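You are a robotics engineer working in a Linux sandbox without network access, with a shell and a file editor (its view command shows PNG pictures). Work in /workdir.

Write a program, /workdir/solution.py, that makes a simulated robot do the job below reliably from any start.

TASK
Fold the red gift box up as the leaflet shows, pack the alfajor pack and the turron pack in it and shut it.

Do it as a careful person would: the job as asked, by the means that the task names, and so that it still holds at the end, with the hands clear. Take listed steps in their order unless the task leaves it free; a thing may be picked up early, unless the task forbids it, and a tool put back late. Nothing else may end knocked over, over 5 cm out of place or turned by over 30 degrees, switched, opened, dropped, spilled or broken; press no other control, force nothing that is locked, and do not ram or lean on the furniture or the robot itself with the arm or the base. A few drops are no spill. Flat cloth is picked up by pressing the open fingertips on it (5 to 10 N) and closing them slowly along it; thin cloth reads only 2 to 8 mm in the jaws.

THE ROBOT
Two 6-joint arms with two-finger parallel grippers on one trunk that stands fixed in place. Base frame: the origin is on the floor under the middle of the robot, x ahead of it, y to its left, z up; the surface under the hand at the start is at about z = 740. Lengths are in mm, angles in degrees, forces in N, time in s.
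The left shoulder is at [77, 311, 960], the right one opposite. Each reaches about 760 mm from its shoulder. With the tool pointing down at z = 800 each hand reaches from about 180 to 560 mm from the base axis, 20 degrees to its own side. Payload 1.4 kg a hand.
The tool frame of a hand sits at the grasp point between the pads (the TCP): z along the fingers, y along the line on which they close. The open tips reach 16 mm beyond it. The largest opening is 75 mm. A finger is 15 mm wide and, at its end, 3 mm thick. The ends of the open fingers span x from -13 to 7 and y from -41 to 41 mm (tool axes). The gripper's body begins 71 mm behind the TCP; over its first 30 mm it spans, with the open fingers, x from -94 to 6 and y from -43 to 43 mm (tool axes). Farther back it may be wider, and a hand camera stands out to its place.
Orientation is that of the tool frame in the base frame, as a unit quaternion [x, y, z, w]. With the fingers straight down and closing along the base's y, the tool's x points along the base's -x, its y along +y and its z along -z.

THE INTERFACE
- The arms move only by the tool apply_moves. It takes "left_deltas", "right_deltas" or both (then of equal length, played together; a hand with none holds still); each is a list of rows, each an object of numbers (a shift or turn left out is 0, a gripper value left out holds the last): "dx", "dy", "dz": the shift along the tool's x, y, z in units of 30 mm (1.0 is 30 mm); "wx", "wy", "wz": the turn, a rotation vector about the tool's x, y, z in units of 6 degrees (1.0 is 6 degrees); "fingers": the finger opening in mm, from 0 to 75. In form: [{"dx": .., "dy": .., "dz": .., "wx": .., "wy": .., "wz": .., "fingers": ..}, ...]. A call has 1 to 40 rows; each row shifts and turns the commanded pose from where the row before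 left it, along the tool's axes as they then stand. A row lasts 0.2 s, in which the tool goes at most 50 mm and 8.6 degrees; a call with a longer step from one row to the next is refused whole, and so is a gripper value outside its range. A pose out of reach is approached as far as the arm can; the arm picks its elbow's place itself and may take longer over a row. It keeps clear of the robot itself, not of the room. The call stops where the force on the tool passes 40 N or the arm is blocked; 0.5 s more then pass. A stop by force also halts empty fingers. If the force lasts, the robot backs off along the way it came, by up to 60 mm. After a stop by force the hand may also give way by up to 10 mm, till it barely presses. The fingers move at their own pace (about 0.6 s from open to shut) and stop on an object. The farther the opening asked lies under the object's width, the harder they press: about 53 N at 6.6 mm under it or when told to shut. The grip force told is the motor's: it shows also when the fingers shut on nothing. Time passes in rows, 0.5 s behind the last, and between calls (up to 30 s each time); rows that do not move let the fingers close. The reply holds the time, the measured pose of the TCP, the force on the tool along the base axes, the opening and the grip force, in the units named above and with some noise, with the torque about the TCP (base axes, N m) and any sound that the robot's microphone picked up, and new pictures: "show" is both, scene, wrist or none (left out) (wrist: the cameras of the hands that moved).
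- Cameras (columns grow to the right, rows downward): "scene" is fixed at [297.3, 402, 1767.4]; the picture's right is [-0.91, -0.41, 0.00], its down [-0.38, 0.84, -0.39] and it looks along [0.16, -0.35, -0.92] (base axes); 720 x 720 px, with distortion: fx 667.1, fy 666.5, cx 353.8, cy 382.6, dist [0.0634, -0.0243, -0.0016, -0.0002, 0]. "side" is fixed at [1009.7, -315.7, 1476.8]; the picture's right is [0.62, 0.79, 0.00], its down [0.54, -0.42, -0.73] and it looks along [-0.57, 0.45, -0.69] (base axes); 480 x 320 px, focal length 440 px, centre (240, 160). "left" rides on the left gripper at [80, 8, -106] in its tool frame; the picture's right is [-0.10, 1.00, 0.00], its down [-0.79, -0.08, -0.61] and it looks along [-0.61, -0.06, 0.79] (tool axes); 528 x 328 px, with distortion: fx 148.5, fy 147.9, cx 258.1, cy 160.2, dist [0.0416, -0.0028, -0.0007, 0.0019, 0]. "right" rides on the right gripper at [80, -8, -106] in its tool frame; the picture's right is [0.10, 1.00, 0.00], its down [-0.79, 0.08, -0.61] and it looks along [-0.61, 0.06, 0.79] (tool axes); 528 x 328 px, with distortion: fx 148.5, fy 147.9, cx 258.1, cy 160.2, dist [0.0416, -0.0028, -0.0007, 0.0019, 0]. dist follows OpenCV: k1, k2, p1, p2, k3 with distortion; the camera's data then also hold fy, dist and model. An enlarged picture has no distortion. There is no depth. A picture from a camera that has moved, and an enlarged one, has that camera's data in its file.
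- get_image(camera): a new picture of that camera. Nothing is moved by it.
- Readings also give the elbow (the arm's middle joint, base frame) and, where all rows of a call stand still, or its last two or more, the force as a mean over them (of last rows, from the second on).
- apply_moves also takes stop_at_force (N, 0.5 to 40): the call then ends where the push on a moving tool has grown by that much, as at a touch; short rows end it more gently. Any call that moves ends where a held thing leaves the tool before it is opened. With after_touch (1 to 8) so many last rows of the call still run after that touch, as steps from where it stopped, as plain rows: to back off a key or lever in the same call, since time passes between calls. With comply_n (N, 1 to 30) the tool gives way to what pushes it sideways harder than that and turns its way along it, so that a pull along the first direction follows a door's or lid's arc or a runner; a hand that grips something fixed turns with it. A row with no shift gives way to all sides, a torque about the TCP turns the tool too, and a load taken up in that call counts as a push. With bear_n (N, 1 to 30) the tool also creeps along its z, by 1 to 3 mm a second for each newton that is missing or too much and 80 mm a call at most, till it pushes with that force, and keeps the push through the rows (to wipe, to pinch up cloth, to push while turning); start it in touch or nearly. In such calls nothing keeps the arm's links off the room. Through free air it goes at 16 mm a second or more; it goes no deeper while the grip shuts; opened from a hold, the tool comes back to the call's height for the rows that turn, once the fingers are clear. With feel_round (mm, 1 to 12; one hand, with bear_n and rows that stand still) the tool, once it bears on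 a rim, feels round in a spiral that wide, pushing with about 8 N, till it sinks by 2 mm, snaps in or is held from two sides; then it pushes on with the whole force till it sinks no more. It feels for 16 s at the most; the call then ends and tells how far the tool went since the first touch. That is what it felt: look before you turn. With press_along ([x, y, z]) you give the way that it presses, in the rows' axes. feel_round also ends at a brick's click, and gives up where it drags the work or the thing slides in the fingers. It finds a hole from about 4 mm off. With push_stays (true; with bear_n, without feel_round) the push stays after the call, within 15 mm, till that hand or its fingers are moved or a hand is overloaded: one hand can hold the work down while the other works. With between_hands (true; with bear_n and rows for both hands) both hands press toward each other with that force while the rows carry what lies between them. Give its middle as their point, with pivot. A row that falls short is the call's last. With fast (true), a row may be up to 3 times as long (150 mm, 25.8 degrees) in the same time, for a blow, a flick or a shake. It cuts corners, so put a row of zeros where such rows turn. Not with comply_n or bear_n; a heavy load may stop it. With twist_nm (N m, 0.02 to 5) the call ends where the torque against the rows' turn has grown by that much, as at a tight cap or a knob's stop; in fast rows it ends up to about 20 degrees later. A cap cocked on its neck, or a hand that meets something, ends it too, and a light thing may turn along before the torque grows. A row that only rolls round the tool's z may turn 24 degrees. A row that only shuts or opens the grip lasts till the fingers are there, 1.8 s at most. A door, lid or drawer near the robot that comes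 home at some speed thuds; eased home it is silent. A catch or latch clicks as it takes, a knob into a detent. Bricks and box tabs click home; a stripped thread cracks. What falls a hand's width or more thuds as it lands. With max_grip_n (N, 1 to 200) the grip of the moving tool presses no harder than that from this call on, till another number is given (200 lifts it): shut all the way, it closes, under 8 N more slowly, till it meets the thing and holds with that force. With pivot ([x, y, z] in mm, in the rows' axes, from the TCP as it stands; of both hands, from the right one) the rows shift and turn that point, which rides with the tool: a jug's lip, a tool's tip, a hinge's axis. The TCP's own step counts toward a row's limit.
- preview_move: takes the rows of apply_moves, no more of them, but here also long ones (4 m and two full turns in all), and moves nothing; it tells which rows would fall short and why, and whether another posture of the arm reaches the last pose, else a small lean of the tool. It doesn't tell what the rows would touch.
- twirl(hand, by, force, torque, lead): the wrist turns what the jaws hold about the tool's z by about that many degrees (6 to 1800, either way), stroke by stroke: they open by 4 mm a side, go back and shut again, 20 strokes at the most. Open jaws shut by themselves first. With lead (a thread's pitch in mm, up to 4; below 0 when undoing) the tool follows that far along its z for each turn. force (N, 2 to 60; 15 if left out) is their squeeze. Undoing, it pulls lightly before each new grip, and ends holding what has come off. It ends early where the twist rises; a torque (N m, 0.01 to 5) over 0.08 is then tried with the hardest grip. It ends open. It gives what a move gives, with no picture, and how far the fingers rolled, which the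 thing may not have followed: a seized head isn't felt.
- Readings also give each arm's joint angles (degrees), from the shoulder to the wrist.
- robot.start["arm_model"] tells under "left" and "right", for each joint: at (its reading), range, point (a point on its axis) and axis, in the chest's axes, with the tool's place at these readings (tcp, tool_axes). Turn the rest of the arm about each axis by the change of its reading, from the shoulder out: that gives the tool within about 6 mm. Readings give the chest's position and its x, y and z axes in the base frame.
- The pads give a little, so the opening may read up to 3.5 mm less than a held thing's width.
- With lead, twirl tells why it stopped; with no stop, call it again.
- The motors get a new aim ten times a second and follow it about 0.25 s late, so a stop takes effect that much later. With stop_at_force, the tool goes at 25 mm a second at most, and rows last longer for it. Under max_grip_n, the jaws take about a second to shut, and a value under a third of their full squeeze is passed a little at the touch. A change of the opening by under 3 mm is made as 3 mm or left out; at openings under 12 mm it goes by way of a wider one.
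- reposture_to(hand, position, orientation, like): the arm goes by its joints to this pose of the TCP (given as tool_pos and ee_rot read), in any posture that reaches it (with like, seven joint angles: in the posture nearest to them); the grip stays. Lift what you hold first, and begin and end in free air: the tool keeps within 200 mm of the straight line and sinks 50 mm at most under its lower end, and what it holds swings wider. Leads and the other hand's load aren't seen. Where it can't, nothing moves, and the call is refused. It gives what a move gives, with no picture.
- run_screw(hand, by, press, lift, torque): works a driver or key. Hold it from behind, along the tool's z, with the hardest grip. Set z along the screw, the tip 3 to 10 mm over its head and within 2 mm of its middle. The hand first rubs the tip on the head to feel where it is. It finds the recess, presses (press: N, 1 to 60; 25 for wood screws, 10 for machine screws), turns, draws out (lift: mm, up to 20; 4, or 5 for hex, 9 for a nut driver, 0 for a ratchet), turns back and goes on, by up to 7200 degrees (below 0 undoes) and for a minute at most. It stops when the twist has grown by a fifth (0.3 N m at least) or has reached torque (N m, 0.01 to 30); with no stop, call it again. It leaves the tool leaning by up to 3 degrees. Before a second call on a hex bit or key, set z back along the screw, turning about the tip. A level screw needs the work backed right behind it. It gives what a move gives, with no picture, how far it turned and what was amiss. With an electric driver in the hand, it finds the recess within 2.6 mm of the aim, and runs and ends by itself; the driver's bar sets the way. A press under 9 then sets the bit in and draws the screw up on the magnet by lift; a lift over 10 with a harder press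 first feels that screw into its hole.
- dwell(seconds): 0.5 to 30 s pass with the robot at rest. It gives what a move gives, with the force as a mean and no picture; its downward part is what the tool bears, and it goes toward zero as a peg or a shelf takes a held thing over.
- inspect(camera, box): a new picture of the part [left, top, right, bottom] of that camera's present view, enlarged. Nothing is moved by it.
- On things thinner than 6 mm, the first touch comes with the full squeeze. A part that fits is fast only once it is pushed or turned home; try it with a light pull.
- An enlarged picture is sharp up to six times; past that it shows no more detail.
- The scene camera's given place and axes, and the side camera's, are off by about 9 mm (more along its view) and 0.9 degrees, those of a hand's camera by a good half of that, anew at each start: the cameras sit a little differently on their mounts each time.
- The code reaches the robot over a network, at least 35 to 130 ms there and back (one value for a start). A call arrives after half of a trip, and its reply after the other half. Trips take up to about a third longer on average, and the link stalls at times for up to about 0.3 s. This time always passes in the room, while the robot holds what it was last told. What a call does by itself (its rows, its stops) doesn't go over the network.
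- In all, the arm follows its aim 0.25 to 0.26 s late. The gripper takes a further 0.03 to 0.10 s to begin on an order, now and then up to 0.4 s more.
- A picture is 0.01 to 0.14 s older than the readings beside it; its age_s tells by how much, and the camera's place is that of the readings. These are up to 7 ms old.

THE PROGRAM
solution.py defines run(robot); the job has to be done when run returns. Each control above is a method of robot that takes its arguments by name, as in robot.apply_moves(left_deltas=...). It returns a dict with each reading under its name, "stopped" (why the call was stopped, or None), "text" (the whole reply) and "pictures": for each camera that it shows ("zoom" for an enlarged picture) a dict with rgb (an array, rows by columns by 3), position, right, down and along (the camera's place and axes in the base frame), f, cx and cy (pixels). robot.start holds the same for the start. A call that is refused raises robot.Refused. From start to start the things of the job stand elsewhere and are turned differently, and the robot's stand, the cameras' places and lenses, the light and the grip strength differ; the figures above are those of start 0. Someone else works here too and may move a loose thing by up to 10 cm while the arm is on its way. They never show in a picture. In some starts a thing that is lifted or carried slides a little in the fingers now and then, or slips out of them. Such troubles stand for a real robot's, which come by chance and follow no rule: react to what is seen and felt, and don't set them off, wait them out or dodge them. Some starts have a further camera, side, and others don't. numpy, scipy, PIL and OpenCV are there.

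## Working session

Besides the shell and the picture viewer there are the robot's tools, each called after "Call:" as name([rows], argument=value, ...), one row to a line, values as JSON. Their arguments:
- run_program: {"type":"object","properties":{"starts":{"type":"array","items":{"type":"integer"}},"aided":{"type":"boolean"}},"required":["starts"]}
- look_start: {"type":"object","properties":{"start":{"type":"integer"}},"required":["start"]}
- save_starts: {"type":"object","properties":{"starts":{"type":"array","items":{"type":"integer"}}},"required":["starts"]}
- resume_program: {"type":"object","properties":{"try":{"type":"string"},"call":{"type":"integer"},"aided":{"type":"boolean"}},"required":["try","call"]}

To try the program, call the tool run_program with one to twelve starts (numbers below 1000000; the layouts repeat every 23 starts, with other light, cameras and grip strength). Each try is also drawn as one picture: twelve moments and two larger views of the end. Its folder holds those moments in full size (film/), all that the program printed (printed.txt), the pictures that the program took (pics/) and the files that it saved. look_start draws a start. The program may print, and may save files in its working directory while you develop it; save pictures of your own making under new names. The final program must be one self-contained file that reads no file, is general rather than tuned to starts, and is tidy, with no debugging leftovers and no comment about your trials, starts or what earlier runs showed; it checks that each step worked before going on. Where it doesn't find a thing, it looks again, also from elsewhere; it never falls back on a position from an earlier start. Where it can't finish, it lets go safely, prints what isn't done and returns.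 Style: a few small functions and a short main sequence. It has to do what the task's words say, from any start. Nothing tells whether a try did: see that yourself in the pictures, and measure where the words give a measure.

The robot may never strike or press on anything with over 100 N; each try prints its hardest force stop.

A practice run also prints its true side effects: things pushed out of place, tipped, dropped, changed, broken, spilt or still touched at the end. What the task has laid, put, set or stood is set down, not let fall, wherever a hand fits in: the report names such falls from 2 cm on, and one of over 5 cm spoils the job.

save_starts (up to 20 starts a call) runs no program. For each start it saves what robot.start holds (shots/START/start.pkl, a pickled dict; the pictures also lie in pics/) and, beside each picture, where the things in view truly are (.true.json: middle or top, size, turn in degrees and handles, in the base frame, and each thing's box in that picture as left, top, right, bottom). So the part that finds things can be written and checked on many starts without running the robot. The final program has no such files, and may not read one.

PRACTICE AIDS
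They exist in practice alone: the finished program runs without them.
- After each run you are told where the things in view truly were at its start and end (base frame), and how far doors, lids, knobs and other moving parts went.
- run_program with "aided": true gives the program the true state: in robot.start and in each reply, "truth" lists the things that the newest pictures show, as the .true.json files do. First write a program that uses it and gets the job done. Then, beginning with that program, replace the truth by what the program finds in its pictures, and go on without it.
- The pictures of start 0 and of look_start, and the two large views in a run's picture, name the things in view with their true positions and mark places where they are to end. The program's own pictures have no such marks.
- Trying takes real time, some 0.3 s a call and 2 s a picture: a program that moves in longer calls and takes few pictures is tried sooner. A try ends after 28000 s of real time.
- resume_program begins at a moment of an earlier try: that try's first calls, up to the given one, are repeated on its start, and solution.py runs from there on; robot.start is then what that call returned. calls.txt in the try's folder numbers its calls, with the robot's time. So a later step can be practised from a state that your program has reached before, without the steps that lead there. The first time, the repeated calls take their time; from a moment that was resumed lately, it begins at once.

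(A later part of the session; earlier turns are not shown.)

```bash
cd /workdir && cat src/a_geo.py src/c_arm.py src/d_job.py
```

```text
"""Fold the red gift box as its leaflet shows, pack the alfajor and the turron in it and shut it."""
import re
from contextlib import suppress
from itertools import product, zip_longest
from operator import itemgetter
from typing import NamedTuple

import cv2
import numpy as np
from scipy.ndimage import map_coordinates
from scipy.optimize import least_squares
from scipy.signal import fftconvolve
from scipy.spatial import cKDTree
from scipy.spatial.transform import Rotation

TABLE = 740.0
CARD = 3.0
X, Y, Z = np.eye(3)


class Failed(Exception):
    """A step did not work and the job cannot go on."""


# ---------------------------------------------------------------- poses (4 x 4 matrices, mm and degrees)

def sin(degrees):
    return np.sin(np.radians(degrees))


def cos(degrees):
    return np.cos(np.radians(degrees))


def unit(v):
    return np.asarray(v, float) / np.linalg.norm(v)


def pose(shift=(0, 0, 0), turn=(0, 0, 0)):
    T = np.eye(4)
    T[:3, :3] = cv2.Rodrigues(np.radians(np.asarray(turn, float)))[0]
    T[:3, 3] = shift
    return T


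def about(point, turn):
    """A turn round an axis through the point."""
    return pose(point, turn) @ pose(-np.asarray(point, float))


def on_table(x, y, yaw):
    return pose((x, y, TABLE), yaw * Z)


def place(T, points):
    return np.asarray(points, float) @ T[:3, :3].T + T[:3, 3]


def step(A, B):
    """Shift and turn from A to B, in A's axes."""
    D = inv(A) @ B
    return D[:3, 3], Rotation.from_matrix(D[:3, :3]).as_rotvec(degrees=True)


def yaw_of(T):
    return np.degrees(np.arctan2(T[1, 0], T[0, 0]))


def is_near(A, B, slack):
    """Whether two poses are within so many millimetres, and a quarter as many degrees, of each other."""
    return (np.linalg.norm(step(A, B), axis=1) < (slack, slack / 4)).all()


def wrap(angle):
    return (angle + 180) % 360 - 180


def first_good(options, merit, enough):
    """The first option with enough merit, else the one with the most."""
    best = (-np.inf, None)
    for option in options:
        best = max(best, (merit(option), option), key=itemgetter(0))
        if best[0] >= enough:
            break
    return best[1]


inv = np.linalg.inv


# ---------------------------------------------------------------- the box
# Box axes: origin under the middle of the floor, x along its length, y toward the lid, z up.
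# A panel is (parent, point on its crease, way it points when flat, outline on the flat blank).

def mirrored(half):
    return half + [(-x, y) for x, y in reversed(half)]


def make_panels():
    wall = [(90.8, 59), (90.8, 124)]
    ear = [(90, 62.7), (144.7, 62.7), (144.7, 105.8), (120.3, 119.7), (90, 121.8)]
    wing = [(82, 125.8), (96, 130.5), (109.4, 138.2), (123.5, 153.6), (137.4, 176), (137.4, 212), (82, 231.3)]
    panels = {
        "floor": (None, (0, 0), Y, mirrored([(93.2, -59), (93.2, 59)])),
        "front": ("floor", (0, -59), -Y, mirrored([(x, -y) for x, y in wall] + [(10.6, -124), (7.5, -116.5), (1, -113.5)])),
        "back": ("floor", (0, 59), Y, mirrored(wall)),
        "lid": ("back", (0, 124.2), Y, mirrored([(82.4, 124.2), (82.4, 238.8)])),
        "flap": ("lid", (0, 239), Y, mirrored([(77.1, 239), (77.1, 275), (74.3, 286), (66.5, 293.8), (54.5, 296.4)])),
    }
    for name, s in (("left", -1), ("right", 1)):
        for part, parent, crease, outline in (
                ("front ear", "front", 90, [(x, -y) for x, y in ear]),
                ("back ear", "back", 90, ear),
                ("outer", "floor", 93.2, [(93.2, -60.3), (158.6, -60.3), (158.6, 60.3), (93.2, 60.3)]),
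                ("top", name + " outer", 158.3, [(158.3, -56.4), (165.1, -56.1), (165.1, 56.1), (158.3, 56.4)]),
                ("inner", name + " top", 165.1, [(165.1, -56.1), (228, -53), (228, 53), (165.1, 56.1)]),
                ("wing", "lid", 82, wing)):
            panels[f"{name} {part}"] = (parent, (s * crease, 0), s * X, [(s * x, y) for x, y in outline])
    return panels


PANELS = make_panels()
OUTLINES = {name: np.array([(x, y, CARD / 2) for x, y in panel[3]]) for name, panel in PANELS.items()}
BLANK = np.concatenate(list(OUTLINES.values()))


def fold(box, angles):
    """Where each panel of the flat blank gets to, with the box at this pose and these creases bent."""
    frames = {None: box}
    for name, (parent, crease, way, _) in PANELS.items():
        frames[name] = frames[parent]
        if angles.get(name):
            frames[name] = frames[parent] @ about((*crease, CARD / 2), angles[name] * np.array([way[1], -way[0], 0]))
    return frames


# ---------------------------------------------------------------- the arms

LINKS = np.array([(20, 0, 0), (0, 0, 264), (-60, 0, 245), (0, 0, 74), (0, 0, 0), (44, 0, 166.3)])
AXES = np.array([Z, Y, Y, Y, X, Z])
LIMITS = np.array([(-148, -88, 30, -88, -88, -118), (148, 118, 175, 88, 88, 118)])
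SPRINGS = np.array([235, 265, 235, 18.5, 18.5, 18.5]) * 1e3  # N mm per radian
UNREAD_SPRINGS = np.repeat([1100e3, 250e3], 3)  # the part of that give which the readings do not show
ERROR_SIZES = np.repeat([3, 3, 20, 2, 6, 1], 3)  # of the joints' zeros, the shoulder's pose and the camera's mount
BODY = [*product((-95, -44, 7), (-47, 0, 47), [-60]), *product([101], (-21, 21), (-106, -134))]  # the gripper's outermost points
HAND = BODY + [*product((-74, -14, 45), [0], [-120]), (-44, 0, -166), *product([0], (-30, 0, 30), (16, -20)), *product([-45], (-40, 40), [-30])]
SLOW, STEADY, FAST = 6, 25, 100  # mm a row


class Goal(NamedTuple):
    """A true pose of the tool, the fingers' opening, and the force that the tips are to put on something at this y of the tool."""
    pose: np.ndarray
    fingers: float = None
    force: np.ndarray = np.zeros(3)
    finger: float = 0


def tool(tip, along, bulge, finger=0):
    """The tool with its tip at a point; finger is the y of that point on the tool, bulge the way its body stands out."""
    z = unit(along)
    y = unit(np.cross(bulge, z))
    T = pose(tip)
    T[:3, :3] = np.c_[np.cross(y, z), y, z]
    return T @ pose((-1, -finger, -16))


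def tip_height(T, opening):
    corners = [(x, y * (opening / 2 + 2.5), 16) for x in (-5, 7) for y in (-1, 1)]
    return place(T, corners)[:, 2].min() - TABLE


def resting(T, opening, height):
    """The pose shifted so that the lowest corner of the fingertips is this high above the table."""
    return pose((height - tip_height(T, opening)) * Z) @ T


def raised(T, by):
    return pose(by * Z) @ T


class Arm:
    """An arm's kinematics, with the errors by which its true poses differ from the ones it reads."""

    def __init__(self, name, side):
        self.name, self.side = name, side
        self.shoulder = np.array([60, 300 * side, 960])
        self.errors = np.zeros(18)
        self.drop = self.rests = 0
        self.command = self.read = self.force = self.opening = None

    def take(self, reading):
        self.read = pose(reading[self.name + "_tool_pos"])
        self.read[:3, :3] = Rotation.from_quat(reading[self.name + "_ee_rot"]).as_matrix()
        self.force = np.array(reading[self.name + "_contact_force"])
        self.opening = reading[self.name + "_gripper_width"]

    def rest(self):
        """In free air the arm rests about where it was sent, so the mean of such readings tells what it holds for its command."""
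        self.rests += 1
        self.command = self.command @ pose(*np.divide(step(self.command, self.read), min(self.rests, 8)))

    def chain(self, joints):
        """The frames of the six joints and of the tool."""
        frames = [pose(self.shoulder)]
        for angle, axis, link in zip(joints, AXES, LINKS):
            frames.append(frames[-1] @ pose(turn=angle * axis) @ pose(link))
        return frames

    def joints(self, T):
        """The joint angles that give this pose; not numbers if it is out of reach."""
        wrist = place(T, -LINKS[5]) - self.shoulder
        bearing = np.degrees(np.arctan2(wrist[1], wrist[0]))
        pitch, roll, spin = Rotation.from_matrix((pose(turn=-bearing * Z) @ T)[:3, :3]).as_euler("YXZ", degrees=True)
        pitch = (pitch + 30) % 360 - 30
        out, up = np.hypot(*wrist[:2]) - 20 - 74 * sin(pitch), wrist[2] - 74 * cos(pitch)
        upper, fore = np.linalg.norm(LINKS[1:3], axis=1)
        bend = (out ** 2 + up ** 2 - upper ** 2 - fore ** 2) / (2 * upper * fore)
        bend = np.arccos(bend) if abs(bend) < 1 else np.nan
        lift = np.degrees(np.arctan2(out, up) - np.arctan2(fore * np.sin(bend), upper + fore * np.cos(bend)))
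        elbow = np.degrees(bend + np.arctan2(60, 245))
        return np.array([bearing, lift, elbow, pitch - lift - elbow, roll, spin])

    def base(self):
        return pose(self.errors[6:9] - self.drop * Z) @ about(self.shoulder, self.errors[9:12])

    def give(self, joints, force, springs, finger=0):
        """How far the soft joints give to a force on the fingertips."""
        *frames, end = self.chain(joints)
        levers = [np.cross(F[:3, :3] @ axis, place(end, (0, finger, 16)) - F[:3, 3]) for F, axis in zip(frames, AXES)]
        return np.degrees(np.array(levers) @ force / springs)

    def placed(self, joints):
        """The tool's true pose at these readings of the joints."""
        return self.base() @ self.chain(joints + self.errors[:6])[-1]

    def true(self, read=None, force=np.zeros(3)):
        joints = self.joints(self.read if read is None else read)
        return self.placed(joints + self.give(joints, force, UNREAD_SPRINGS))

    def aim(self, goal):
        """The joint angles to ask for, with the lead that the goal's force needs."""
        joints = self.joints(inv(self.base()) @ goal.pose)
        return joints if np.isnan(joints).any() else joints - self.errors[:6] + self.give(joints, goal.force, SPRINGS, goal.finger)

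    def room(self, goal):
        """The degrees that the joints have left, or the millimetres that the hand has, at this goal or the worst of these goals."""
        if not isinstance(goal, Goal):
            return min(map(self.room, goal))
        joints = self.aim(goal)
        clear = place(goal.pose, BODY)[:, 2].min() - TABLE + 4
        return np.nan_to_num(np.min([*joints - LIMITS[0], *LIMITS[1] - joints, clear]), nan=-90)

    def reach(self, goal):
        """The joint angles for a goal. Just outside the arm's range the fingertips keep their place, and the hand turns as it must."""
        def miss(joints):
            shift, turn = step(goal.pose @ pose(16 * Z), self.placed(joints - self.give(joints, goal.force, SPRINGS, goal.finger)) @ pose(16 * Z))
            return np.r_[shift, turn / 4]

        if self.room(goal) > 0:
            return self.aim(goal)
        fit = least_squares(miss, np.nan_to_num(self.aim(goal), nan=45).clip(*LIMITS), bounds=LIMITS)
        dev.log("  stretched", self.name, fit.x, fit.fun * (1, 1, 1, 4, 4, 4))  #D
        if abs(fit.fun).max() > 3 or place(goal.pose, BODY)[:, 2].min() < TABLE - 4:
            raise Failed(f"the {self.name} hand cannot reach {goal.pose[:3, 3].round()}")
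        return fit.x

    def rows(self, goal, count):
        """Rows that take the command to the goal, by the joints."""
        poses = [self.chain(q)[-1] for q in np.linspace(self.joints(self.command), self.reach(goal), count + 1)]
        steps = [step(A, B) for A, B in zip(poses, poses[1:])]
        fingers = {} if goal.fingers is None else {"fingers": float(goal.fingers)}
        return [dict(zip(("dx", "dy", "dz", "wx", "wy", "wz"), np.r_[shift / 30, turn / 6].tolist()), **fingers)
                for shift, turn in steps], poses[-1]

    def row_count(self, goal, pace):
        rows, _ = self.rows(goal, 4)
        sizes = np.linalg.norm(np.array([list(row.values())[:6] for row in rows]).reshape(-1, 2, 3), axis=2) * (30, 6)
        return max(1, int(np.ceil(4 * (sizes / (pace, np.interp(pace, (SLOW, STEADY, FAST), (4, 7, 20)))).max() - 0.01)))

    def parked(self, eye):
        """A pose at the robot's side, in which the hand does not hide the middle of the table from a camera at eye."""
        def aside(goal):
            rays = place(goal.pose, HAND) - eye
            return np.linalg.norm(eye + rays * (TABLE - eye[2]) / rays[:, 2:] - (430, 130, TABLE), axis=1).min()

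        ways = [np.array([cos(bearing), self.side * sin(bearing), 0]) for bearing in (47, 70, 95)]
        return first_good((Goal(tool(self.shoulder + 250 * way, -Z, way)) for way in ways), aside, 280)


class Rig:
    """Both arms and the cameras."""

    def __init__(self, robot):
        self.robot = robot
        self.troubles = Failed, robot.Refused
        self.arms = self.left, self.right = Arm("left", 1), Arm("right", -1)
        self.scene_pose = None
        self.clicks = 0
        self.take(robot.start, rebase=True)

    def take(self, reading, rebase=False):
        self.clicks += reading["text"].count("click")
        for arm in self.arms:
            arm.take(reading)
            if rebase:
                arm.command, arm.rests = arm.read, 0

    def move(self, paths, pace=STEADY, holding=True, **options):
        """Take the arms through their goals, in step with each other.

        A move that is cut short has failed, unless the hands hold nothing and only let card slip from between the fingers.
        """
        rows, legs_done = {arm: [] for arm in paths}, []
        for done, goals in enumerate(zip_longest(*paths.values())):
            legs = [(arm, goal) for arm, goal in zip(paths, goals) if goal]
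            count = max(arm.row_count(goal, pace) for arm, goal in legs)
            legs_done += [done] * count
            for arm, goal in legs:
                more, arm.command = arm.rows(goal, count)
                rows[arm] += more
        total = len(legs_done)
        for first in range(0, total, 40):
            deltas = {arm.name + "_deltas": (rows[arm] + [{"dx": 0}] * total)[first:min(first + 40, total)] for arm in paths}
            reply = self.robot.apply_moves(**deltas, fast=pace > STEADY, **options)
            short = reply["stopped"] or "short by" in reply["text"] and "a pose was out of reach"
            self.take(reply, rebase=short)
            dev.moved(self, paths, reply)  #D
            slipped = re.search(r"row (\d+).*held thing left", short or "")
            if slipped and not holding:
                done = legs_done[min(total, first + int(slipped[1])) - 1]
                return self.move({arm: path[done:] or path[-1:] for arm, path in paths.items()}, pace, holding, **options)
            if short:
                raise Failed("a move was cut short: " + short)
        if pace == FAST:
            for arm in paths:
                arm.rest()

    def wait(self, seconds):
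        self.take(self.robot.dwell(seconds=seconds))

    def picture(self, camera):
        """A view with the pose that the robot states for it."""
        reply = self.robot.get_image(camera=camera)
        dev.saw(reply)  #D
        return View(reply["pictures"][camera])

    def scene_view(self):
        view = self.picture("scene")
        view.pose = self.scene_pose
        for arm in self.arms:
            view.overlook(np.array(arm.chain(arm.joints(arm.read)))[:, :3, 3], 70)
        return view

    def hand_view(self, arm):
        view = self.picture(arm.name)
        view.pose = camera_pose(arm, arm.read, view.pose)
        return view


def camera_pose(arm, read, stated):
    return arm.true(read) @ inv(read) @ stated @ pose(arm.errors[12:15], arm.errors[15:])


# ---------------------------------------------------------------- keeping track of the box

class Job:
    """The robot, and what is known of the box and of the room round it."""

    def __init__(self, robot):
        self.rig = Rig(robot)
        self.box = None
        self.angles = {}
        self.loose = []  # the creases whose angles are measured at each look
        self.near = self.far = self.right = None


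def fit_box(views, box, angles, free, spread, reaches):
    """The box's pose and the angles of its free creases that fit the views, and how many edge points agree."""
    def state(x):
        return box @ pose((x[0], x[1], 0), x[2] * Z), {**angles, **dict(zip(free, x[3:]))}

    start = [0, 0, 0] + [angles.get(name, 0) for name in free]
    x, points = fit_edges(views, lambda x: fold(*state(x)), start, np.array([spread, spread, spread / 3] + [15] * len(free)), reaches)
    return *state(x), sum(points)


def locate(job, arms=(), free=()):
    """Look where the box is and how far some creases are bent; returns how far it lay from where it was thought to be."""
    before, view, turn = job.box, job.rig.scene_view(), 88 if job.angles else 180
    dev.keep(job, "scene", view, free)  #D
    guesses = (before, match_box(view, before, job.angles, yaw_of(before) + np.arange(-turn, turn + 1, 4)))
    fits = [fit_box([view], box, match_angles([view], box, job.angles, free), free, 10, (10, 5, 2)) for box in guesses]
    box, angles, points = fits[fits[1][2] > fits[0][2] + 25]
    dev.log("  scene fit", box[:2, 3], round(yaw_of(box), 1), [f[2] for f in fits], {k: round(angles[k]) for k in free})  #D
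    if arms:
        views = [job.rig.hand_view(arm) for arm in arms]
        for arm, seen in zip(arms, views): dev.keep(job, arm.name, seen, free)  #D
        box, angles, more = fit_box(views, box, angles, free, 2, (5, 3, 2))
        points += more
        dev.log("  hand fit", box[:2, 3], round(yaw_of(box), 1), more, {k: round(angles[k]) for k in free})  #D
    if points < 30 and np.average(view.card, weights=view.cover(fold(box, angles)) + 1e-9) < 0.1:
        raise Failed("the box is not to be seen")
    job.box, job.angles = box, angles
    return np.linalg.norm(place(before, OUTLINES["floor"]) - place(box, OUTLINES["floor"]), axis=1).max()


def within_reach(arm, paths, enough=12):
    """The first of these paths for which the joints have enough room, else the one with the most."""
    return first_good(paths, arm.room, enough)


def lifted(arm, goal, by):
    """The goal raised, with the hand leaning out from the shoulder where it would not reach otherwise."""
    T = raised(goal.pose, by)
    axis = unit(np.cross(T[:3, 3] - arm.shoulder, Z))
    return within_reach(arm, (Goal(about(T[:3, 3], lean * axis) @ T, goal.fingers) for lean in (0, by / 8, by / 4)), 4)


def card_points(job):
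    frames = fold(on_table(0, 0, 0) if job.box is None else job.box, job.angles)
    return np.concatenate([place(frames[name], np.linspace(rim[::2, 0], OUTLINES[name].mean(0), 5).reshape(-1, 3)) for name, rim in RIMS.items()])


def route(job, arm, goal):
    """A way up, across and down to the goal that keeps the hand as clear of the box and of the table as its reach allows."""
    card = cKDTree(card_points(job))

    def merit(way):
        if arm.room(way) < 0:
            return arm.room(way) - 1e9
        stops = [arm.joints(arm.command), *map(arm.aim, way)]
        joints = [q for a, b in zip(stops, stops[1:]) for q in np.linspace(a, b, 2 + int(abs(b - a).max() / 3))[1:]]
        hand = np.concatenate([place(arm.placed(q), HAND) for q in joints])
        gaps = np.minimum(card.query(hand, distance_upper_bound=30)[0], hand[:, 2] - TABLE - 25)
        return -((30 - gaps).clip(0) ** 2).sum() - 300 * max(0, 3 - arm.room(way[:2]))

    goal = goal._replace(pose=arm.placed(arm.reach(goal).clip(*LIMITS + [[1], [-1]])))
    ups = [lifted(arm, Goal(arm.true()), by) for by in (0, 50, 110, 190)]
    downs = [lifted(arm, goal, by) for by in (60, 25, 0, 120, 200)]
    return first_good(([up, down, goal] for down in downs for up in ups), merit, -1)


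def go(job, goals):
    job.rig.move({arm: route(job, arm, goal) for arm, goal in goals.items()}, FAST)


def park(job, *arms):
    go(job, {arm: arm.parked(job.rig.scene_pose[:3, 3]) for arm in arms})


def survey(job):
    """Find the blank and the bare table round it."""
    rig = job.rig
    rig.scene_pose = rig.picture("scene").pose
    park(job, *rig.arms)
    view = rig.scene_view()
    job.box = find_blank(view)
    rig.scene_pose = view.pose
    job.near, job.far, job.right = free_room(view, job.box)
    dev.log("box", job.box[:2, 3], round(yaw_of(job.box)), "room", job.near, job.far, job.right)  #D


def viewpoint(arm, target, forward, sideways, spin):
    """A pose from which the hand's camera sees the target; the leans and the spin count from the way out of the shoulder."""
    out = unit((target - arm.shoulder) * (1, 1, 0))
    T = pose(turn=arm.side * sideways * out + forward * np.cross(out, Z)) @ pose(turn=arm.side * spin * Z) @ tool((0, 0, 0), -Z, out)
    sight = T[:3, :3] @ (-0.6, 0, 0.8)
    T[:3, 3] = target + 120 * Z - 130 * sight * (1, 1, 0)
    return within_reach(arm, [Goal(pose(-back * out) @ T, 75) for back in range(0, 400, 20)], 6)


def calibrate(job, arm):
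    """Work out an arm's errors from its camera's views of the flat blank."""
    rig, shots = job.rig, []
    for lean in ((0, 0, 0), (0, -38, -10), (20, -30, -70), (30, 0, -40), (25, 15, 30), (0, 25, 85), (-5, -15, 50)):
        goal = viewpoint(arm, np.maximum(place(job.box, (0, 50, 0)), (430, 0, 0)), *lean)
        rig.move({arm: [goal, goal]}, FAST)
        view = rig.picture(arm.name)
        shots.append((view, arm.read, view.pose))
    park(job, arm)
    if locate(job) > 2:
        return False
    frames = fold(job.box, {})

    def model(errors):
        arm.errors = errors
        for view, read, stated in shots:
            view.pose = camera_pose(arm, read, stated)
        return frames

    arm.errors, points = fit_edges([shot[0] for shot in shots], model, np.zeros(18), ERROR_SIZES, (28, 20, 12, 6, 3, 2))
    dev.log("calibrated", arm.name, arm.errors, points)  #D
    return min(points) > 50


def learn_arms(job):
    for arm in job.rig.arms:
        if not any(calibrate(job, arm) for _ in range(3)):
            raise Failed(f"the {arm.name} hand's camera does not agree with the arm")


# ---------------------------------------------------------------- sliding the flat blank

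HUB = np.array([0, 52, 0])  # the blank lies within 252 mm of this point
SPOTS = [(0, 267, 0), (0, -88, 0)] + [(s * x, y, 0) for x, y in ((192, 0), (126, 0), (116, -90), (116, 90), (104, 190)) for s in (-1, 1)]  # best first


def pressing(arm, point, force, sideways=0, fingers=0):
    """The fingertips on the card at this point. The hand leans back as the reach asks, and to its own side, which makes it yield."""
    reach, out = np.linalg.norm((point - arm.shoulder)[:2]), unit((point - arm.shoulder) * (1, 1, 0))
    back, aside = np.interp(reach, (400, 640), (0, 45)), arm.side * np.interp(reach, (480, 640), (sideways, sideways / 2))
    along = cos(aside) * (sin(back) * out - cos(back) * Z) + sin(aside) * np.cross(out, Z)
    return Goal(resting(tool(point, along, out), fingers, CARD), fingers, force)


def bear_down(job, paths):
    """Move with the fingertips pressed on the card; where they come to rest tells how far off each arm's height is. Returns whether all press."""
    job.rig.move(paths)
    firm = {arm: arm.force[2] > -0.5 * path[-1].force[2] for arm, path in paths.items()}
    for arm, path in paths.items():
        high = (place(arm.true(force=arm.force), 16 * Z) - place(path[-1].pose, 16 * Z))[2]
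        arm.drop += high if firm[arm] else min(high, -1.5)
    return all(firm.values())


def press(job, goals):
    """Set the fingertips down and press, in stages."""
    for _ in range(4):
        drops = np.array([arm.drop for arm in goals])
        job.rig.move({arm: [Goal(raised(goal.pose, height), goal.fingers) for height in (6, 0)] for arm, goal in goals.items()}, 10)
        firm = [bear_down(job, {arm: [goal._replace(force=share * goal.force)] for arm, goal in goals.items()}) for share in (0.4, 0.8, 1)]
        dev.log("  drop", [round(float(arm.drop), 1) for arm in goals], firm)  #D
        if firm[-1] and abs(drops - [arm.drop for arm in goals]).max() < 4:
            return
    raise Failed("the fingertips do not come to press on the card")


def slide_course(job, target):
    """Poses for the blank: to where it has room to turn, round, and on to the target."""
    start, turn = job.box, wrap(yaw_of(target) - yaw_of(job.box))
    hub = place(target, HUB)
    if abs(turn) > 25:
        hub[:2] = min(hub[0], job.far - 258), max(hub[1], job.right + 258)
    stops = [np.r_[place(start, HUB)[:2], 0], np.r_[hub[:2], 0], np.r_[hub[:2], turn], np.r_[place(target, HUB)[:2], turn]]
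    course = [x for a, b in zip(stops, stops[1:]) for x in np.linspace(a, b, 1 + round(abs((b - a) / (20, 20, 6)).max()))[1:]]
    return [start] + [on_table(x, y, yaw_of(start) + yaw) @ pose(-HUB) for x, y, yaw in course]


def best_stroke(job, course):
    """The two spots by which the hands can take the blank farthest along its course, as their tracks."""
    tracks = [np.array([place(box, spot) for box in course]) for spot in SPOTS]

    def can_press(arm, track):
        reach = np.linalg.norm((track - arm.shoulder)[:, :2], axis=1)
        return (reach > 245) & (reach < 640) & (track[:, 0] > max(job.near + 20, 230))

    def length(pair):
        left, right = (tracks[spot] for spot in pair)
        good = can_press(job.rig.left, left) & can_press(job.rig.right, right) & (left[:, 1] - right[:, 1] > 110)
        return int(np.cumprod(good).sum()) * (np.linalg.norm(left[0] - right[0]) > 280)

    pair = max(sorted(product(range(len(SPOTS)), repeat=2), key=sum), key=length)
    return [tracks[spot][:length(pair)] for spot in pair]


def slide_blank(job, target):
    """Slide the flat blank to the target under the fingertips of both hands; as these creep on the card, in short strokes."""
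    rig = job.rig
    for _ in range(24):
        locate(job)
        if is_near(job.box, target, 26):
            return
        course = slide_course(job, target)[:6]
        tracks = dict(zip(rig.arms, best_stroke(job, course)))
        count = len(tracks[rig.left])
        dev.log("stroke", count, "of", len(course), [place(inv(job.box), t[:1]) for t in tracks.values()])  #D
        if count < 2:
            break
        downs = {arm: pressing(arm, track[0], -9 * Z, 38) for arm, track in tracks.items()}
        go(job, {arm: Goal(raised(goal.pose, 25), 0) for arm, goal in downs.items()})
        if locate(job) < 12:
            press(job, downs)
            bear_down(job, {arm: [pressing(arm, b, 4.5 * unit(b - a) - 9 * Z, 38) for a, b in zip(track, track[1:])] for arm, track in tracks.items()})
            job.box = course[count - 1]
        rig.move({arm: [Goal(raised(arm.true(), height)) for height in (10, 70)] for arm in rig.arms})
    raise Failed("the flat box could not be slid into reach")


def lay_out(job):
    """Lay the blank with its lid to the left, where each hand gets at one of the long walls."""
    slide_blank(job, on_table(min(max(400, job.near + 125), job.far - 245), max(90, job.right + 165), 10))
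```

```bash
cd /workdir && cat src/f_pack.py src/g_lid.py src/z_main.py; cat lg.sh; cat dev.py
```

```text
# ---------------------------------------------------------------- packing

PACK_TOP = [*product(range(-52, 53, 8), range(-24, 25, 8), [0])]
NUDGES = [(0, 0, 0)] + [(far * cos(way), far * sin(way), 0) for far in (25, 45) for way in (90, 270, 45, 135, 225, 315, 0, 180)]


def in_box(job, top):
    return (abs(place(inv(job.box), top[:3, 3])[:2]) < (90, 57)).all()


def overlooking(job, spot):
    """A pose from which the right hand's camera sees a spot in the box or on the table."""
    if in_box(job, spot):
        return Goal(job.box @ tool((0, -8, 113), (-sin(20), 0, -cos(20)), -X), 0)
    return viewpoint(job.rig.right, spot[:3, 3] + 48 * Z, 10, 0, 0)


def find_pack(job, name):
    """A pack's top, as the scene camera has it, or else the right hand's camera from over the box and from places over the table."""
    rig, arm = job.rig, job.rig.right
    score, top = find_label(rig.scene_view(), name, MID_TABLE, 380)
    dev.packs()  #D
    dev.log("  scene label", name, round(score, 2), top[:3, 3], round(yaw_of(top)))  #D
    for spot in [job.box] + [on_table(x, y, 0) for y in (-90, -210, -330) for x in (500, 390)]:
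        if score < SEEN:
            go(job, {arm: overlooking(job, spot)})
            view = rig.hand_view(arm)
            score, top = max((settle_label(view, name, raised(spot, height), 160) for height in (23, 35, 47)), key=itemgetter(0))
            dev.log("  hand label", name, round(score, 2), top[:3, 3], round(yaw_of(top)), np.degrees(top[2, :2]))  #D
    if score < SEEN:
        raise Failed(f"the {name} is not to be seen")
    return top


def astride(top, fingers, lift=0, ahead=0):
    """The fingers on both sides of a pack whose top has this pose, pointing down and along its x."""
    return Goal(top @ tool((ahead - 2, 0, lift - 14.5), (sin(38), 0, -cos(38)), X), fingers)


def grip_room(job, top, others=()):
    """The room that the right arm's joints have, or that its hand has beside the box and other packs, when it takes a pack."""
    things = cKDTree(np.concatenate([card_points(job), *(place(other, PACK_TOP) for other in others)]))
    gap = things.query(place(astride(top, 72).pose, HAND))[0].min()
    return min(job.rig.right.room([astride(top, 72), astride(top, 72, 65, 5)]) + 5, gap - 14)


def nudge(job, top, target):
    """Slide a pack under the shut fingertips."""
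    drag = 4.5 * unit((target - top)[:3, 3])
    job.rig.move({job.rig.right: [astride(top, 0, 50), astride(top, 0, 20), astride(top, 0, 18)._replace(force=-8 * Z),
                                  astride(target, 0, 18)._replace(force=drag - 8 * Z), astride(target, 0, 22), astride(target, 0, 60)]}, 12)


def grasp(job, top, fingers):
    """Go down on both sides of a pack and grip it. Returns whether it is held; if it is not, the hand has risen again."""
    rig, arm = job.rig, job.rig.right
    if in_box(job, top):
        go(job, {arm: astride(top, fingers, 65)})
    rig.move({arm: [astride(top, fingers, lift) for lift in (30, 0, 0)]})
    high = place(inv(top) @ arm.true(force=arm.force), 16 * Z)[2] + 14.5
    if high < 10:
        rig.move({arm: [astride(top, 0, max(high, 0))]}, max_grip_n=20)
    if not 43 < arm.opening < 52:
        rig.move({arm: [astride(top, fingers, lift) for lift in (high, 65)]}, holding=False, max_grip_n=200)
    return 43 < arm.opening < 52


def pick_pack(job, name):
    """Grip a pack where a close look has it, after sliding it clear if the fingers have no room there; returns its top."""
    rig, arm = job.rig, job.rig.right
    top = find_pack(job, name)
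    for lift in (65, 80, 65, 90, 55, 80, 65):
        top = max((top, top @ pose(turn=180 * Z)), key=lambda way: grip_room(job, way))
        boxed = in_box(job, top)
        go(job, {arm: overlooking(job, top) if boxed else within_reach(arm, (astride(top, 72, lift, ahead) for ahead in (-10, 5, 20)), 3)})
        view = rig.hand_view(arm)
        score, seen = settle_label(view, name, top, 110)
        dev.log("  close label", name, round(score, 2), seen[:3, 3], round(yaw_of(seen)), np.degrees(seen[2, :2]))  #D
        if score < SEEN:
            park(job, arm)
            top = find_pack(job, name)
            continue
        top, before = seen @ pose(turn=180 * Z * (seen[:3, 0] @ top[:3, 0] < 0)), top
        others = [other for match, other in (find_label(view, label, top, 110) for label in LABELS if label != name) if match > SEEN - 0.1]
        free = first_good((top @ pose(by) for by in NUDGES), lambda way: grip_room(job, way, others), 0)
        dev.log("  room", round(grip_room(job, top, others), 1), len(others), (free - top)[:2, 3])  #D
        if np.linalg.norm(step(before, top), axis=1).max() > 20:
            continue
        if not boxed and not is_near(top, free, 1):
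            nudge(job, top, free)
            top = free
        elif grasp(job, top, 58 if boxed else 72):
            return top
    raise Failed(f"the {name} cannot be gripped")


def packed(job, x):
    """Whether something hides the red floor at this place, where the walls let the scene camera look in."""
    view = job.rig.scene_view()
    eye = place(inv(job.box), view.pose[:3, 3])
    spots = np.array([*product(range(x - 16, x + 17, 4), range(-40, 51, 5), [CARD + 20])], float)
    at_rim = spots + (eye - spots) * 45 / (eye[2] - CARD - 20)
    spots = spots[(abs(at_rim[:, :2]) < (82, 54)).all(1)]
    dev.log("  packed", len(spots), np.percentile(sample(view.warm, view.project(place(job.box, spots))), (25, 50, 75)) * 100)  #D
    return np.median(sample(view.warm, view.project(place(job.box, spots)))) < 0.33


def put_pack(job, name, x):
    """Lay the pack across the box with its end against the back wall, which leaves room for the flap at the front."""
    rig, arm = job.rig, job.rig.right

    def at(x, y, height, fingers=None):
        return astride(job.box @ pose((x, y, CARD + 20), 90 * Z), fingers, height)

    bring_to(job, station(job, 65, 115))
    top = pick_pack(job, name)
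    way_back = [astride(top, 0, lift) for lift in (40, 5, 0)]
    try:
        rig.move({arm: way_back[:1]})
        locate(job, [], job.loose)
        if not in_box(job, top):
            way_back.insert(0, at(170, -15, 85))
            rig.move({arm: [way_back[0], at(x, -5, 85)]})
            way_back.insert(0, at(x, -5, 85))
            locate(job, [arm], job.loose)
            rig.move({arm: [at(x, 0, 80), at(x, 8, 73)]}, 15)
        rig.move({arm: [at(x, 8, 45), at(x, 14, 20), at(x, 13, -1)]}, 15)
    except rig.troubles:
        if 43 < arm.opening < 52:
            rig.move({arm: way_back})
        raise
    rig.move({arm: [at(x, 13, -1, 55), at(x, 13, -1), at(x, 3, 85), at(170, -50, 100)]}, holding=False, max_grip_n=200)
    park(job, arm)
    locate(job, [], job.loose)
    if not packed(job, x):
        raise Failed(f"the {name} is not in its place in the box")


def pack_alfajor(job):
    put_pack(job, "alfajor", -31)


def pack_turron(job):
    put_pack(job, "turron", 31)


# ---------------------------------------------------------------- the lid

def panel_at(job, panel, angle, lid=0):
    return fold(job.box, {**job.angles, "lid": lid, panel: angle})[panel]


def fold_flap(job):
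    arm = job.rig.right

    def on_flap(angle, fingers=0, back=0):
        return Goal(panel_at(job, "flap", angle) @ tool((48 + back, 269, CARD / 2), -X, Y), fingers)

    bring_to(job, station(job, 65, 115))
    hover(job, lambda: {arm: on_flap(0, 50)}, 55, [arm])
    job.rig.move({arm: [Goal(raised(on_flap(0).pose, 45)), on_flap(0, 50), on_flap(0)]})
    if arm.opening < 1:
        raise Failed("the flap is not between the fingers")
    crease(job, arm, [*map(on_flap, range(13, 119, 15))], [on_flap(95), on_flap(68), on_flap(68, 24), on_flap(68, 24, 50)], 7)
    let_go(job, arm, 35)
    job.angles["flap"] = 65


def fold_wings(job):
    """Both at once, so that the box is not turned; they go past the right angle in turns, to keep the wrists apart."""
    rig = job.rig

    def on_wing(arm, angle, fingers=0, lift=0, slope=16):
        s = outward(arm)
        grip = tool((s * 113, 190, CARD / 2), (-s * cos(slope), -sin(slope), 0), Y)
        return Goal(panel_at(job, arm.name + " wing", angle) @ pose(lift * Y) @ grip, fingers)

    def both(*stages, **options):
        rig.move({arm: [on_wing(arm, *stage) for stage in stages] for arm in rig.arms}, **options)

    bring_to(job, station(job, 65, 115), 16)
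    hover(job, lambda: {arm: on_wing(arm, 0, 44, 0, 38) for arm in rig.arms}, 60, rig.arms)
    both((0, 44, 50, 38), (0, 44, 0, 38))
    both((0, 0, 0, 38), max_grip_n=15)
    if min(arm.opening for arm in rig.arms) < 1:
        raise Failed("a wing is not between the fingers")
    both((15, 0, 0, 31), (30, 0, 0, 24), (45, 0, 0, 19), (60,), (78,))
    for ahead in rig.arms:
        rig.move({arm: [on_wing(arm, angle if arm is ahead else 184 - angle) for angle in (92, 106)] for arm in rig.arms})
        dev.zoom(job.rig, job.box[:3, 3], 200)  #D
        rig.wait(4)
    both((75,), (60,), (60, 20), (60, 20, 55, 25), max_grip_n=200)
    job.angles.update({"left wing": 60, "right wing": 60})


def lead_wings_in(job):
    """With a fingertip of each hand behind the lid and the other on a wing, tip the lid till the wings are between the side walls."""
    rig = job.rig

    def fork(arm, out, gap, fingers, lid=0, lift=0):
        s = outward(arm)
        lagging = panel_at(job, "lid", lid) @ about((0, 204, 0), min(0, 48 - lid) * X)
        return Goal(lagging @ tool((s * out, 204 + lift, fingers / 2 - gap), (-s * cos(33), -sin(33), 0), Y), fingers)

    def forks(*stages):
        rig.move({arm: [fork(arm, *stage) for stage in stages] for arm in rig.arms}, 12, holding=False)

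    hover(job, lambda: {arm: fork(arm, 126, 8, 47) for arm in rig.arms}, 45, rig.arms)
    forks((126, 8, 47, 0, 30), (126, 8, 47), (93, 7, 47), (69, 4, 38))
    dev.zoom(job.rig, job.box[:3, 3], 200)  #D
    forks(*((69, 0, 34, lid) for lid in range(9, 46, 9)), (71, 0, 30, 54), (73, 0, 27, 61), (74, 0, 26, 68))
    dev.zoom(job.rig, job.box[:3, 3], 200)  #D
    rig.wait(6)
    forks((73, 0, 27, 58), (71, 4, 34, 46), (105, 8, 42, 42), (115, 8, 42, 25, 70))
    job.angles.update({"lid": 38, "left wing": 87, "right wing": 87})
    job.loose = []
    dev.zoom(job.rig, job.box[:3, 3], 200)  #D


def side_look(job):
    """Measure the lid, which the right hand's camera sees in profile, and its flap."""
    rig, free = job.rig, ["lid", "flap"]
    locate(job)
    go(job, {rig.right: Goal(job.box @ tool((190, 0, 110), (-cos(28), 0.3, -sin(28)), Z), 75)})
    views = [rig.hand_view(rig.right), rig.scene_view()]
    for _ in range(2):
        job.angles = match_angles(views, job.box, job.angles, free)
    job.box, job.angles, points = fit_box(views, job.box, job.angles, free, 4, (7, 4, 2))
    dev.log("  side look", points, {k: round(job.angles[k]) for k in free})  #D


def shut_lid(job):
    """The left hand backs the box. One finger of the right bends the flap in; the other brings the lid down and presses it home."""
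    rig = job.rig
    left, right = rig.arms

    def backing(gap, lift=0):
        return Goal(job.box @ tool((0, 66.5 + gap, 36 + lift), (sin(62), 0, -cos(62)), Y), 0)

    def fork(lid, flap, reach, on_lid=0, on_flap=3, gap=0):
        behind, ahead = pushing(lid - gap, np.interp(flap, (45, 100), (88, 76)), 0, on_lid), pushing(lid + flap, reach, 0, on_flap)
        tip = np.array(ahead[:2]) + 114.8 * np.array([cos(lid), sin(lid)])
        rise, run = tip - behind[:2]
        span = np.hypot(rise, run) - 4
        return Touch(*tip, max(0, np.degrees(np.arctan2(-rise, run))), np.add(behind.force, ahead.force), span, -span / 2 - 2)

    def on_lid(lid, fingers, force):
        return pushing(lid, 76, 6, force)._replace(fingers=fingers, aside=fingers / 2 + 2)

    def plan():
        lid, back = job.angles["lid"], min(job.angles["lid"] - 2, 44)
        return across(job, right, "lid", -10, [
            [fork(lid, 45, 50, 0, 0, 3), *(fork(*stage) for stage in np.linspace((lid, 60, 51, 0, 2, 3), (back, 126, 46, 0, 3, 1), 7))],
            [fork(*stage) for stage in np.linspace((back + 5, 126, 45, 1.5), (71, 122, 36, 1.5), 7)],
            [fork(73, 106, 30, 1.5, 0), on_lid(75, 50, 2), on_lid(75, 75, 2), on_lid(84, 75, 4), on_lid(92, 75, 9)]], 48)

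    side_look(job)
    go(job, {left: backing(30, 50)})
    rig.move({left: [backing(30), backing(10), backing(-6)]}, 15)
    hover(job, lambda: {right: plan()[0][0]}, 30, [right])
    bend, tuck, shut = plan()
    rig.move({right: bend}, 10, holding=False)
    dev.snap(job.rig, "right")  #D
    rig.move({right: tuck[:5]}, SLOW, holding=False)  #D
    dev.snap(job.rig, "right")  #D
    tuck = tuck[5:]  #D
    rig.move({right: tuck}, SLOW, holding=False)
    dev.snap(job.rig, "right")  #D
    rig.move({right: shut}, SLOW, holding=False)
    rig.move({left: [backing(30), backing(40, 70)]})
    rig.wait(4)
    let_go(job, right, 60)
    job.angles.update(lid=90, flap=90)
    park(job, left)
    side_look(job)
    park(job, right)
    dev.zoom(job.rig, job.box[:3, 3], 200)  #D
    if job.angles["lid"] < 77:
        raise Failed("the lid is not shut")


# ---------------------------------------------------------------- the job

def clear_hands(job):
    """Open the hands, draw them back along their fingers and park them, as far as each of these can be done."""
    rig = job.rig
    with suppress(*rig.troubles):
        rig.move({arm: [Goal(arm.true(), min(75, arm.opening + 15))] for arm in rig.arms}, holding=False, max_grip_n=200)
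    for arm in rig.arms:
        with suppress(*rig.troubles):
            rig.move({arm: within_reach(arm, [[Goal(arm.true() @ pose(-back * Z))] for back in (60, 30, 0)], 1)}, holding=False)
        with suppress(*rig.troubles):
            park(job, arm)


def attempt(job, action, tries=4):
    """Do a step, and begin it anew if it goes wrong. Returns what went wrong last, if it never worked."""
    for again in range(tries):
        try:
            if again and job.box is not None:
                locate(job, [], job.loose)
            return action(job)
        except job.rig.troubles as trouble:
            dev.log("FAILED", action.__name__, trouble)  #D
            reason = str(trouble)
            if action.__name__ not in dev.retry: return reason  #D
            clear_hands(job)
    return reason


def run(robot):
    robot = dev.wrap(robot)  #D
    job = Job(robot)
    steps = [("finding the box", survey),
             ("calibrating the arms", learn_arms),
             ("loosening the front wall", loosen_front),
             ("loosening the tuck flap", loosen_flap),
             ("raising the back wall", raise_back_wall),
             ("raising the front wall", raise_front_wall),
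             ("folding the left ears", fold_left_ears),
             ("folding the right ears", fold_right_ears),
             ("closing the right side", close_right_side),
             ("closing the left side", close_left_side),
             ("packing the alfajor", pack_alfajor),
             ("packing the turron", pack_turron),
             ("folding the tuck flap", fold_flap),
             ("folding the wings", fold_wings),
             ("leading the wings in", lead_wings_in),
             ("shutting the lid", shut_lid)]
    steps = dev.begin(job, [(f.__name__, f) for _, f in steps])  #D
    for done, (name, action) in enumerate(steps):
        dev.save(name, job)  #D
        trouble = attempt(job, action)
        if trouble:
            print(f"Stopped while {name}: {trouble}. Not done: {', '.join(name for name, _ in steps[done:])}.")
            return
    dev.save("end", job)  #D
#!/bin/bash
# lg.sh <run glob, e.g. 050_start6> [from step] [to step]   (V=grep -v pattern, W=width, KEEP=x)
d=$(ls -d /workdir/runs/*$1 | tail -1); echo $d $(date +%T)
awk -v a="${2:-.}" -v b="${3:-NEVER}" '/=== state before/{ if($0~b && on) exit; if($0~a) on=1 } on' $d/log.txt | grep -v -E "${V:-^$}" | sed -E "s/  */ /g; s/ (LBe|LFe|RBe|RFe|Linner|Louter|Ltop|Rinner|Router|Rtop|back|front)=(8[7-9]|9[0-2])${KEEP}//g; s/\[ /[/g" | cut -c1-${W:-230}
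# dev-only helper, pasted in front of the program by build.py
import json as _json, pickle as _pickle, time as _time, numpy as _np
_np.set_printoptions(precision=1,suppress=True,linewidth=220)
def short(k): return k.replace(' wall','').replace('wall ','').replace('left ','L').replace('right ','R').replace('front ear','Fe').replace('back ear','Be').replace('lid wing','wing').replace('tuck ','')
class Dev:
    def __init__(s):
        s.f=open('log.txt','w'); s.calls=0; s.truth={}; s.clock=0; s.n=0; s.retry=RETRY; s.left={}; s.step=''
    def log(s,*a): print(f'[{s.calls} {s.clock:.0f}s]',*a,file=s.f,flush=True)
    def wrap(s,robot):
        class W:
            start=robot.start; Refused=robot.Refused
            def __getattr__(w,n):
                def f(**kw):
                    cut=s.cut(kw) if DROP and n=='apply_moves' else None
                    r=getattr(robot,n)(**kw)
                    if cut: r=dict(r,stopped=f'stopped in row {cut}: the held thing left the tool (FORCED)'); s.log('!! forced drop',s.step,cut)
                    pass; s.calls+=1; s.clock=r.get('clock',s.clock)
                    for t in r.get('truth') or []: s.truth[t['name'].replace('red gift box ','')]=dict(t,call=s.calls)
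                    for l in r['text'].split('\n'):
                        if any(k in l for k in('short','stopped','sound','click','heard','thud')): s.log('!!',l[:230])
                    return r
                return f
        return W()
    def cut(s,kw):
        if not s.step.startswith('pack') or 'right_deltas' not in kw: return
        rows=kw['right_deltas']
        if s.step not in s.left: s.left[s.step]=int(_np.random.default_rng(int(s.clock*1000)).integers(*DROP))
        import inspect
        if s.left[s.step]<0 or inspect.stack()[3].function!='put_pack' or 'max_grip_n' in kw: return
        k=s.left[s.step]; s.left[s.step]-=len(rows)
        if k<len(rows):
            kw['right_deltas']=rows[:k+1]+[dict(rows[min(k+1,len(rows)-1)],fingers=56.),dict(dx=0,fingers=56.)]; return k+1
    def moved(s,rig,paths,reply):
        for arm in paths:
            T=arm.true(force=arm.force); g=paths[arm][-1].pose
            s.log('   ',arm.name[0].upper(),'tip',place(T,(1,0,16)),'off',place(T,(1,0,16))-place(g,(1,0,16)),'F',arm.force,'w',arm.opening)
    def saw(s,reply):
        T={k:t for k,t in s.truth.items() if t['call']==s.calls}
        if T and any(abs(t.get('now',0))>0.9 for t in T.values()):
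            b=T.get('red gift box')
            s.log('    truth',(b['centre'],b['yaw'],b['tilt']) if b else '',' '.join(f"{short(k)}={t['now']:.0f}" for k,t in sorted(T.items()) if abs(t.get('now',0))>1.9))
    def packs(s):
        for k,t in s.truth.items():
            if ('alfajor' in k or 'turron' in k) and t['call']==s.calls: s.log('    truth',k,t.get('centre') or t.get('top'),t.get('yaw'),t.get('tilt'))
    def keep(s,job,cam,v,free):
        d={k:x for k,x in vars(v).items() if k not in('rgb','red','warm','card')}
        _pickle.dump(dict(view=d,jpg=cv2.imencode('.jpg',v.rgb[...,::-1].astype('uint8'),[cv2.IMWRITE_JPEG_QUALITY,97,cv2.IMWRITE_JPEG_SAMPLING_FACTOR,0x111111])[1],box=job.box,angles=job.angles,free=list(free),reads=[a.read for a in job.rig.arms],tools=[a.true() for a in job.rig.arms],truth=s.truth,step=s.step),open(f'look_{s.calls:03d}_{cam}.pkl','wb'))
    def snap(s,rig,*cams):
        for c in cams: s.saw(rig.robot.get_image(camera=c))
    def zoom(s,rig,point,mm=160,cam='scene'):
        if cam not in rig.robot.start['pictures'] and cam not in s.cams: return
        v=s.cams[cam]; u,w=v.project(point); h=v.focal[0]*mm/_np.linalg.norm(point-v.pose[:3,3]); H,W=v.red.shape
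        s.saw(rig.robot.inspect(camera=cam,box=[int(max(0,u-h)),int(max(0,w-h)),int(min(W,u+h)),int(min(H,w+h))]))
    def save(s,name,job):
        rig=job.rig; s.step=name
        st=dict(calls=s.calls,name=name,scene=rig.scene_pose,arms=[{k:v for k,v in vars(a).items()} for a in rig.arms],job={k:v for k,v in vars(job).items() if k!='rig'},
                cams={k:{a:b for a,b in vars(v).items() if a not in('rgb','red','warm','card')}|{'shape':v.red.shape} for k,v in s.cams.items()})
        _pickle.dump(st,open(f'state_{name}.pkl','wb')); s.log('=== state before',name,'call',s.calls)
    def begin(s,job,steps):
        rig=job.rig; r=rig.robot.start
        s.cams={k:View(p) for k,p in (r.get('pictures') or {}).items() if k in('scene','side')}
        first=0
        if r['clock']>1:
            key=_np.r_[r['left_tool_pos'],r['right_tool_pos']]
            st=min((_pickle.loads(b) for b in STATES),key=lambda t:_np.linalg.norm(_np.r_[t['arms'][0]['read'][:3,3],t['arms'][1]['read'][:3,3]]-key))
            rig.scene_pose=st['scene']; s.calls=st['calls']
            for a,d in zip(rig.arms,st['arms']):
                vars(a).update(d)
                if 'drops' in d: a.drop=_np.median(a.__dict__.pop('drops') or [0])
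            vars(job).update(st['job']); first=[n for n,_ in steps].index(FIRST or st['name'])
            for k,d in st['cams'].items():
                v=View.__new__(View); vars(v).update(d); v.red=_np.zeros(d['shape']); s.cams[k]=v
        last=[n for n,_ in steps].index(LAST)+1 if LAST else len(steps)
        return steps[first:last]
dev=Dev()
```

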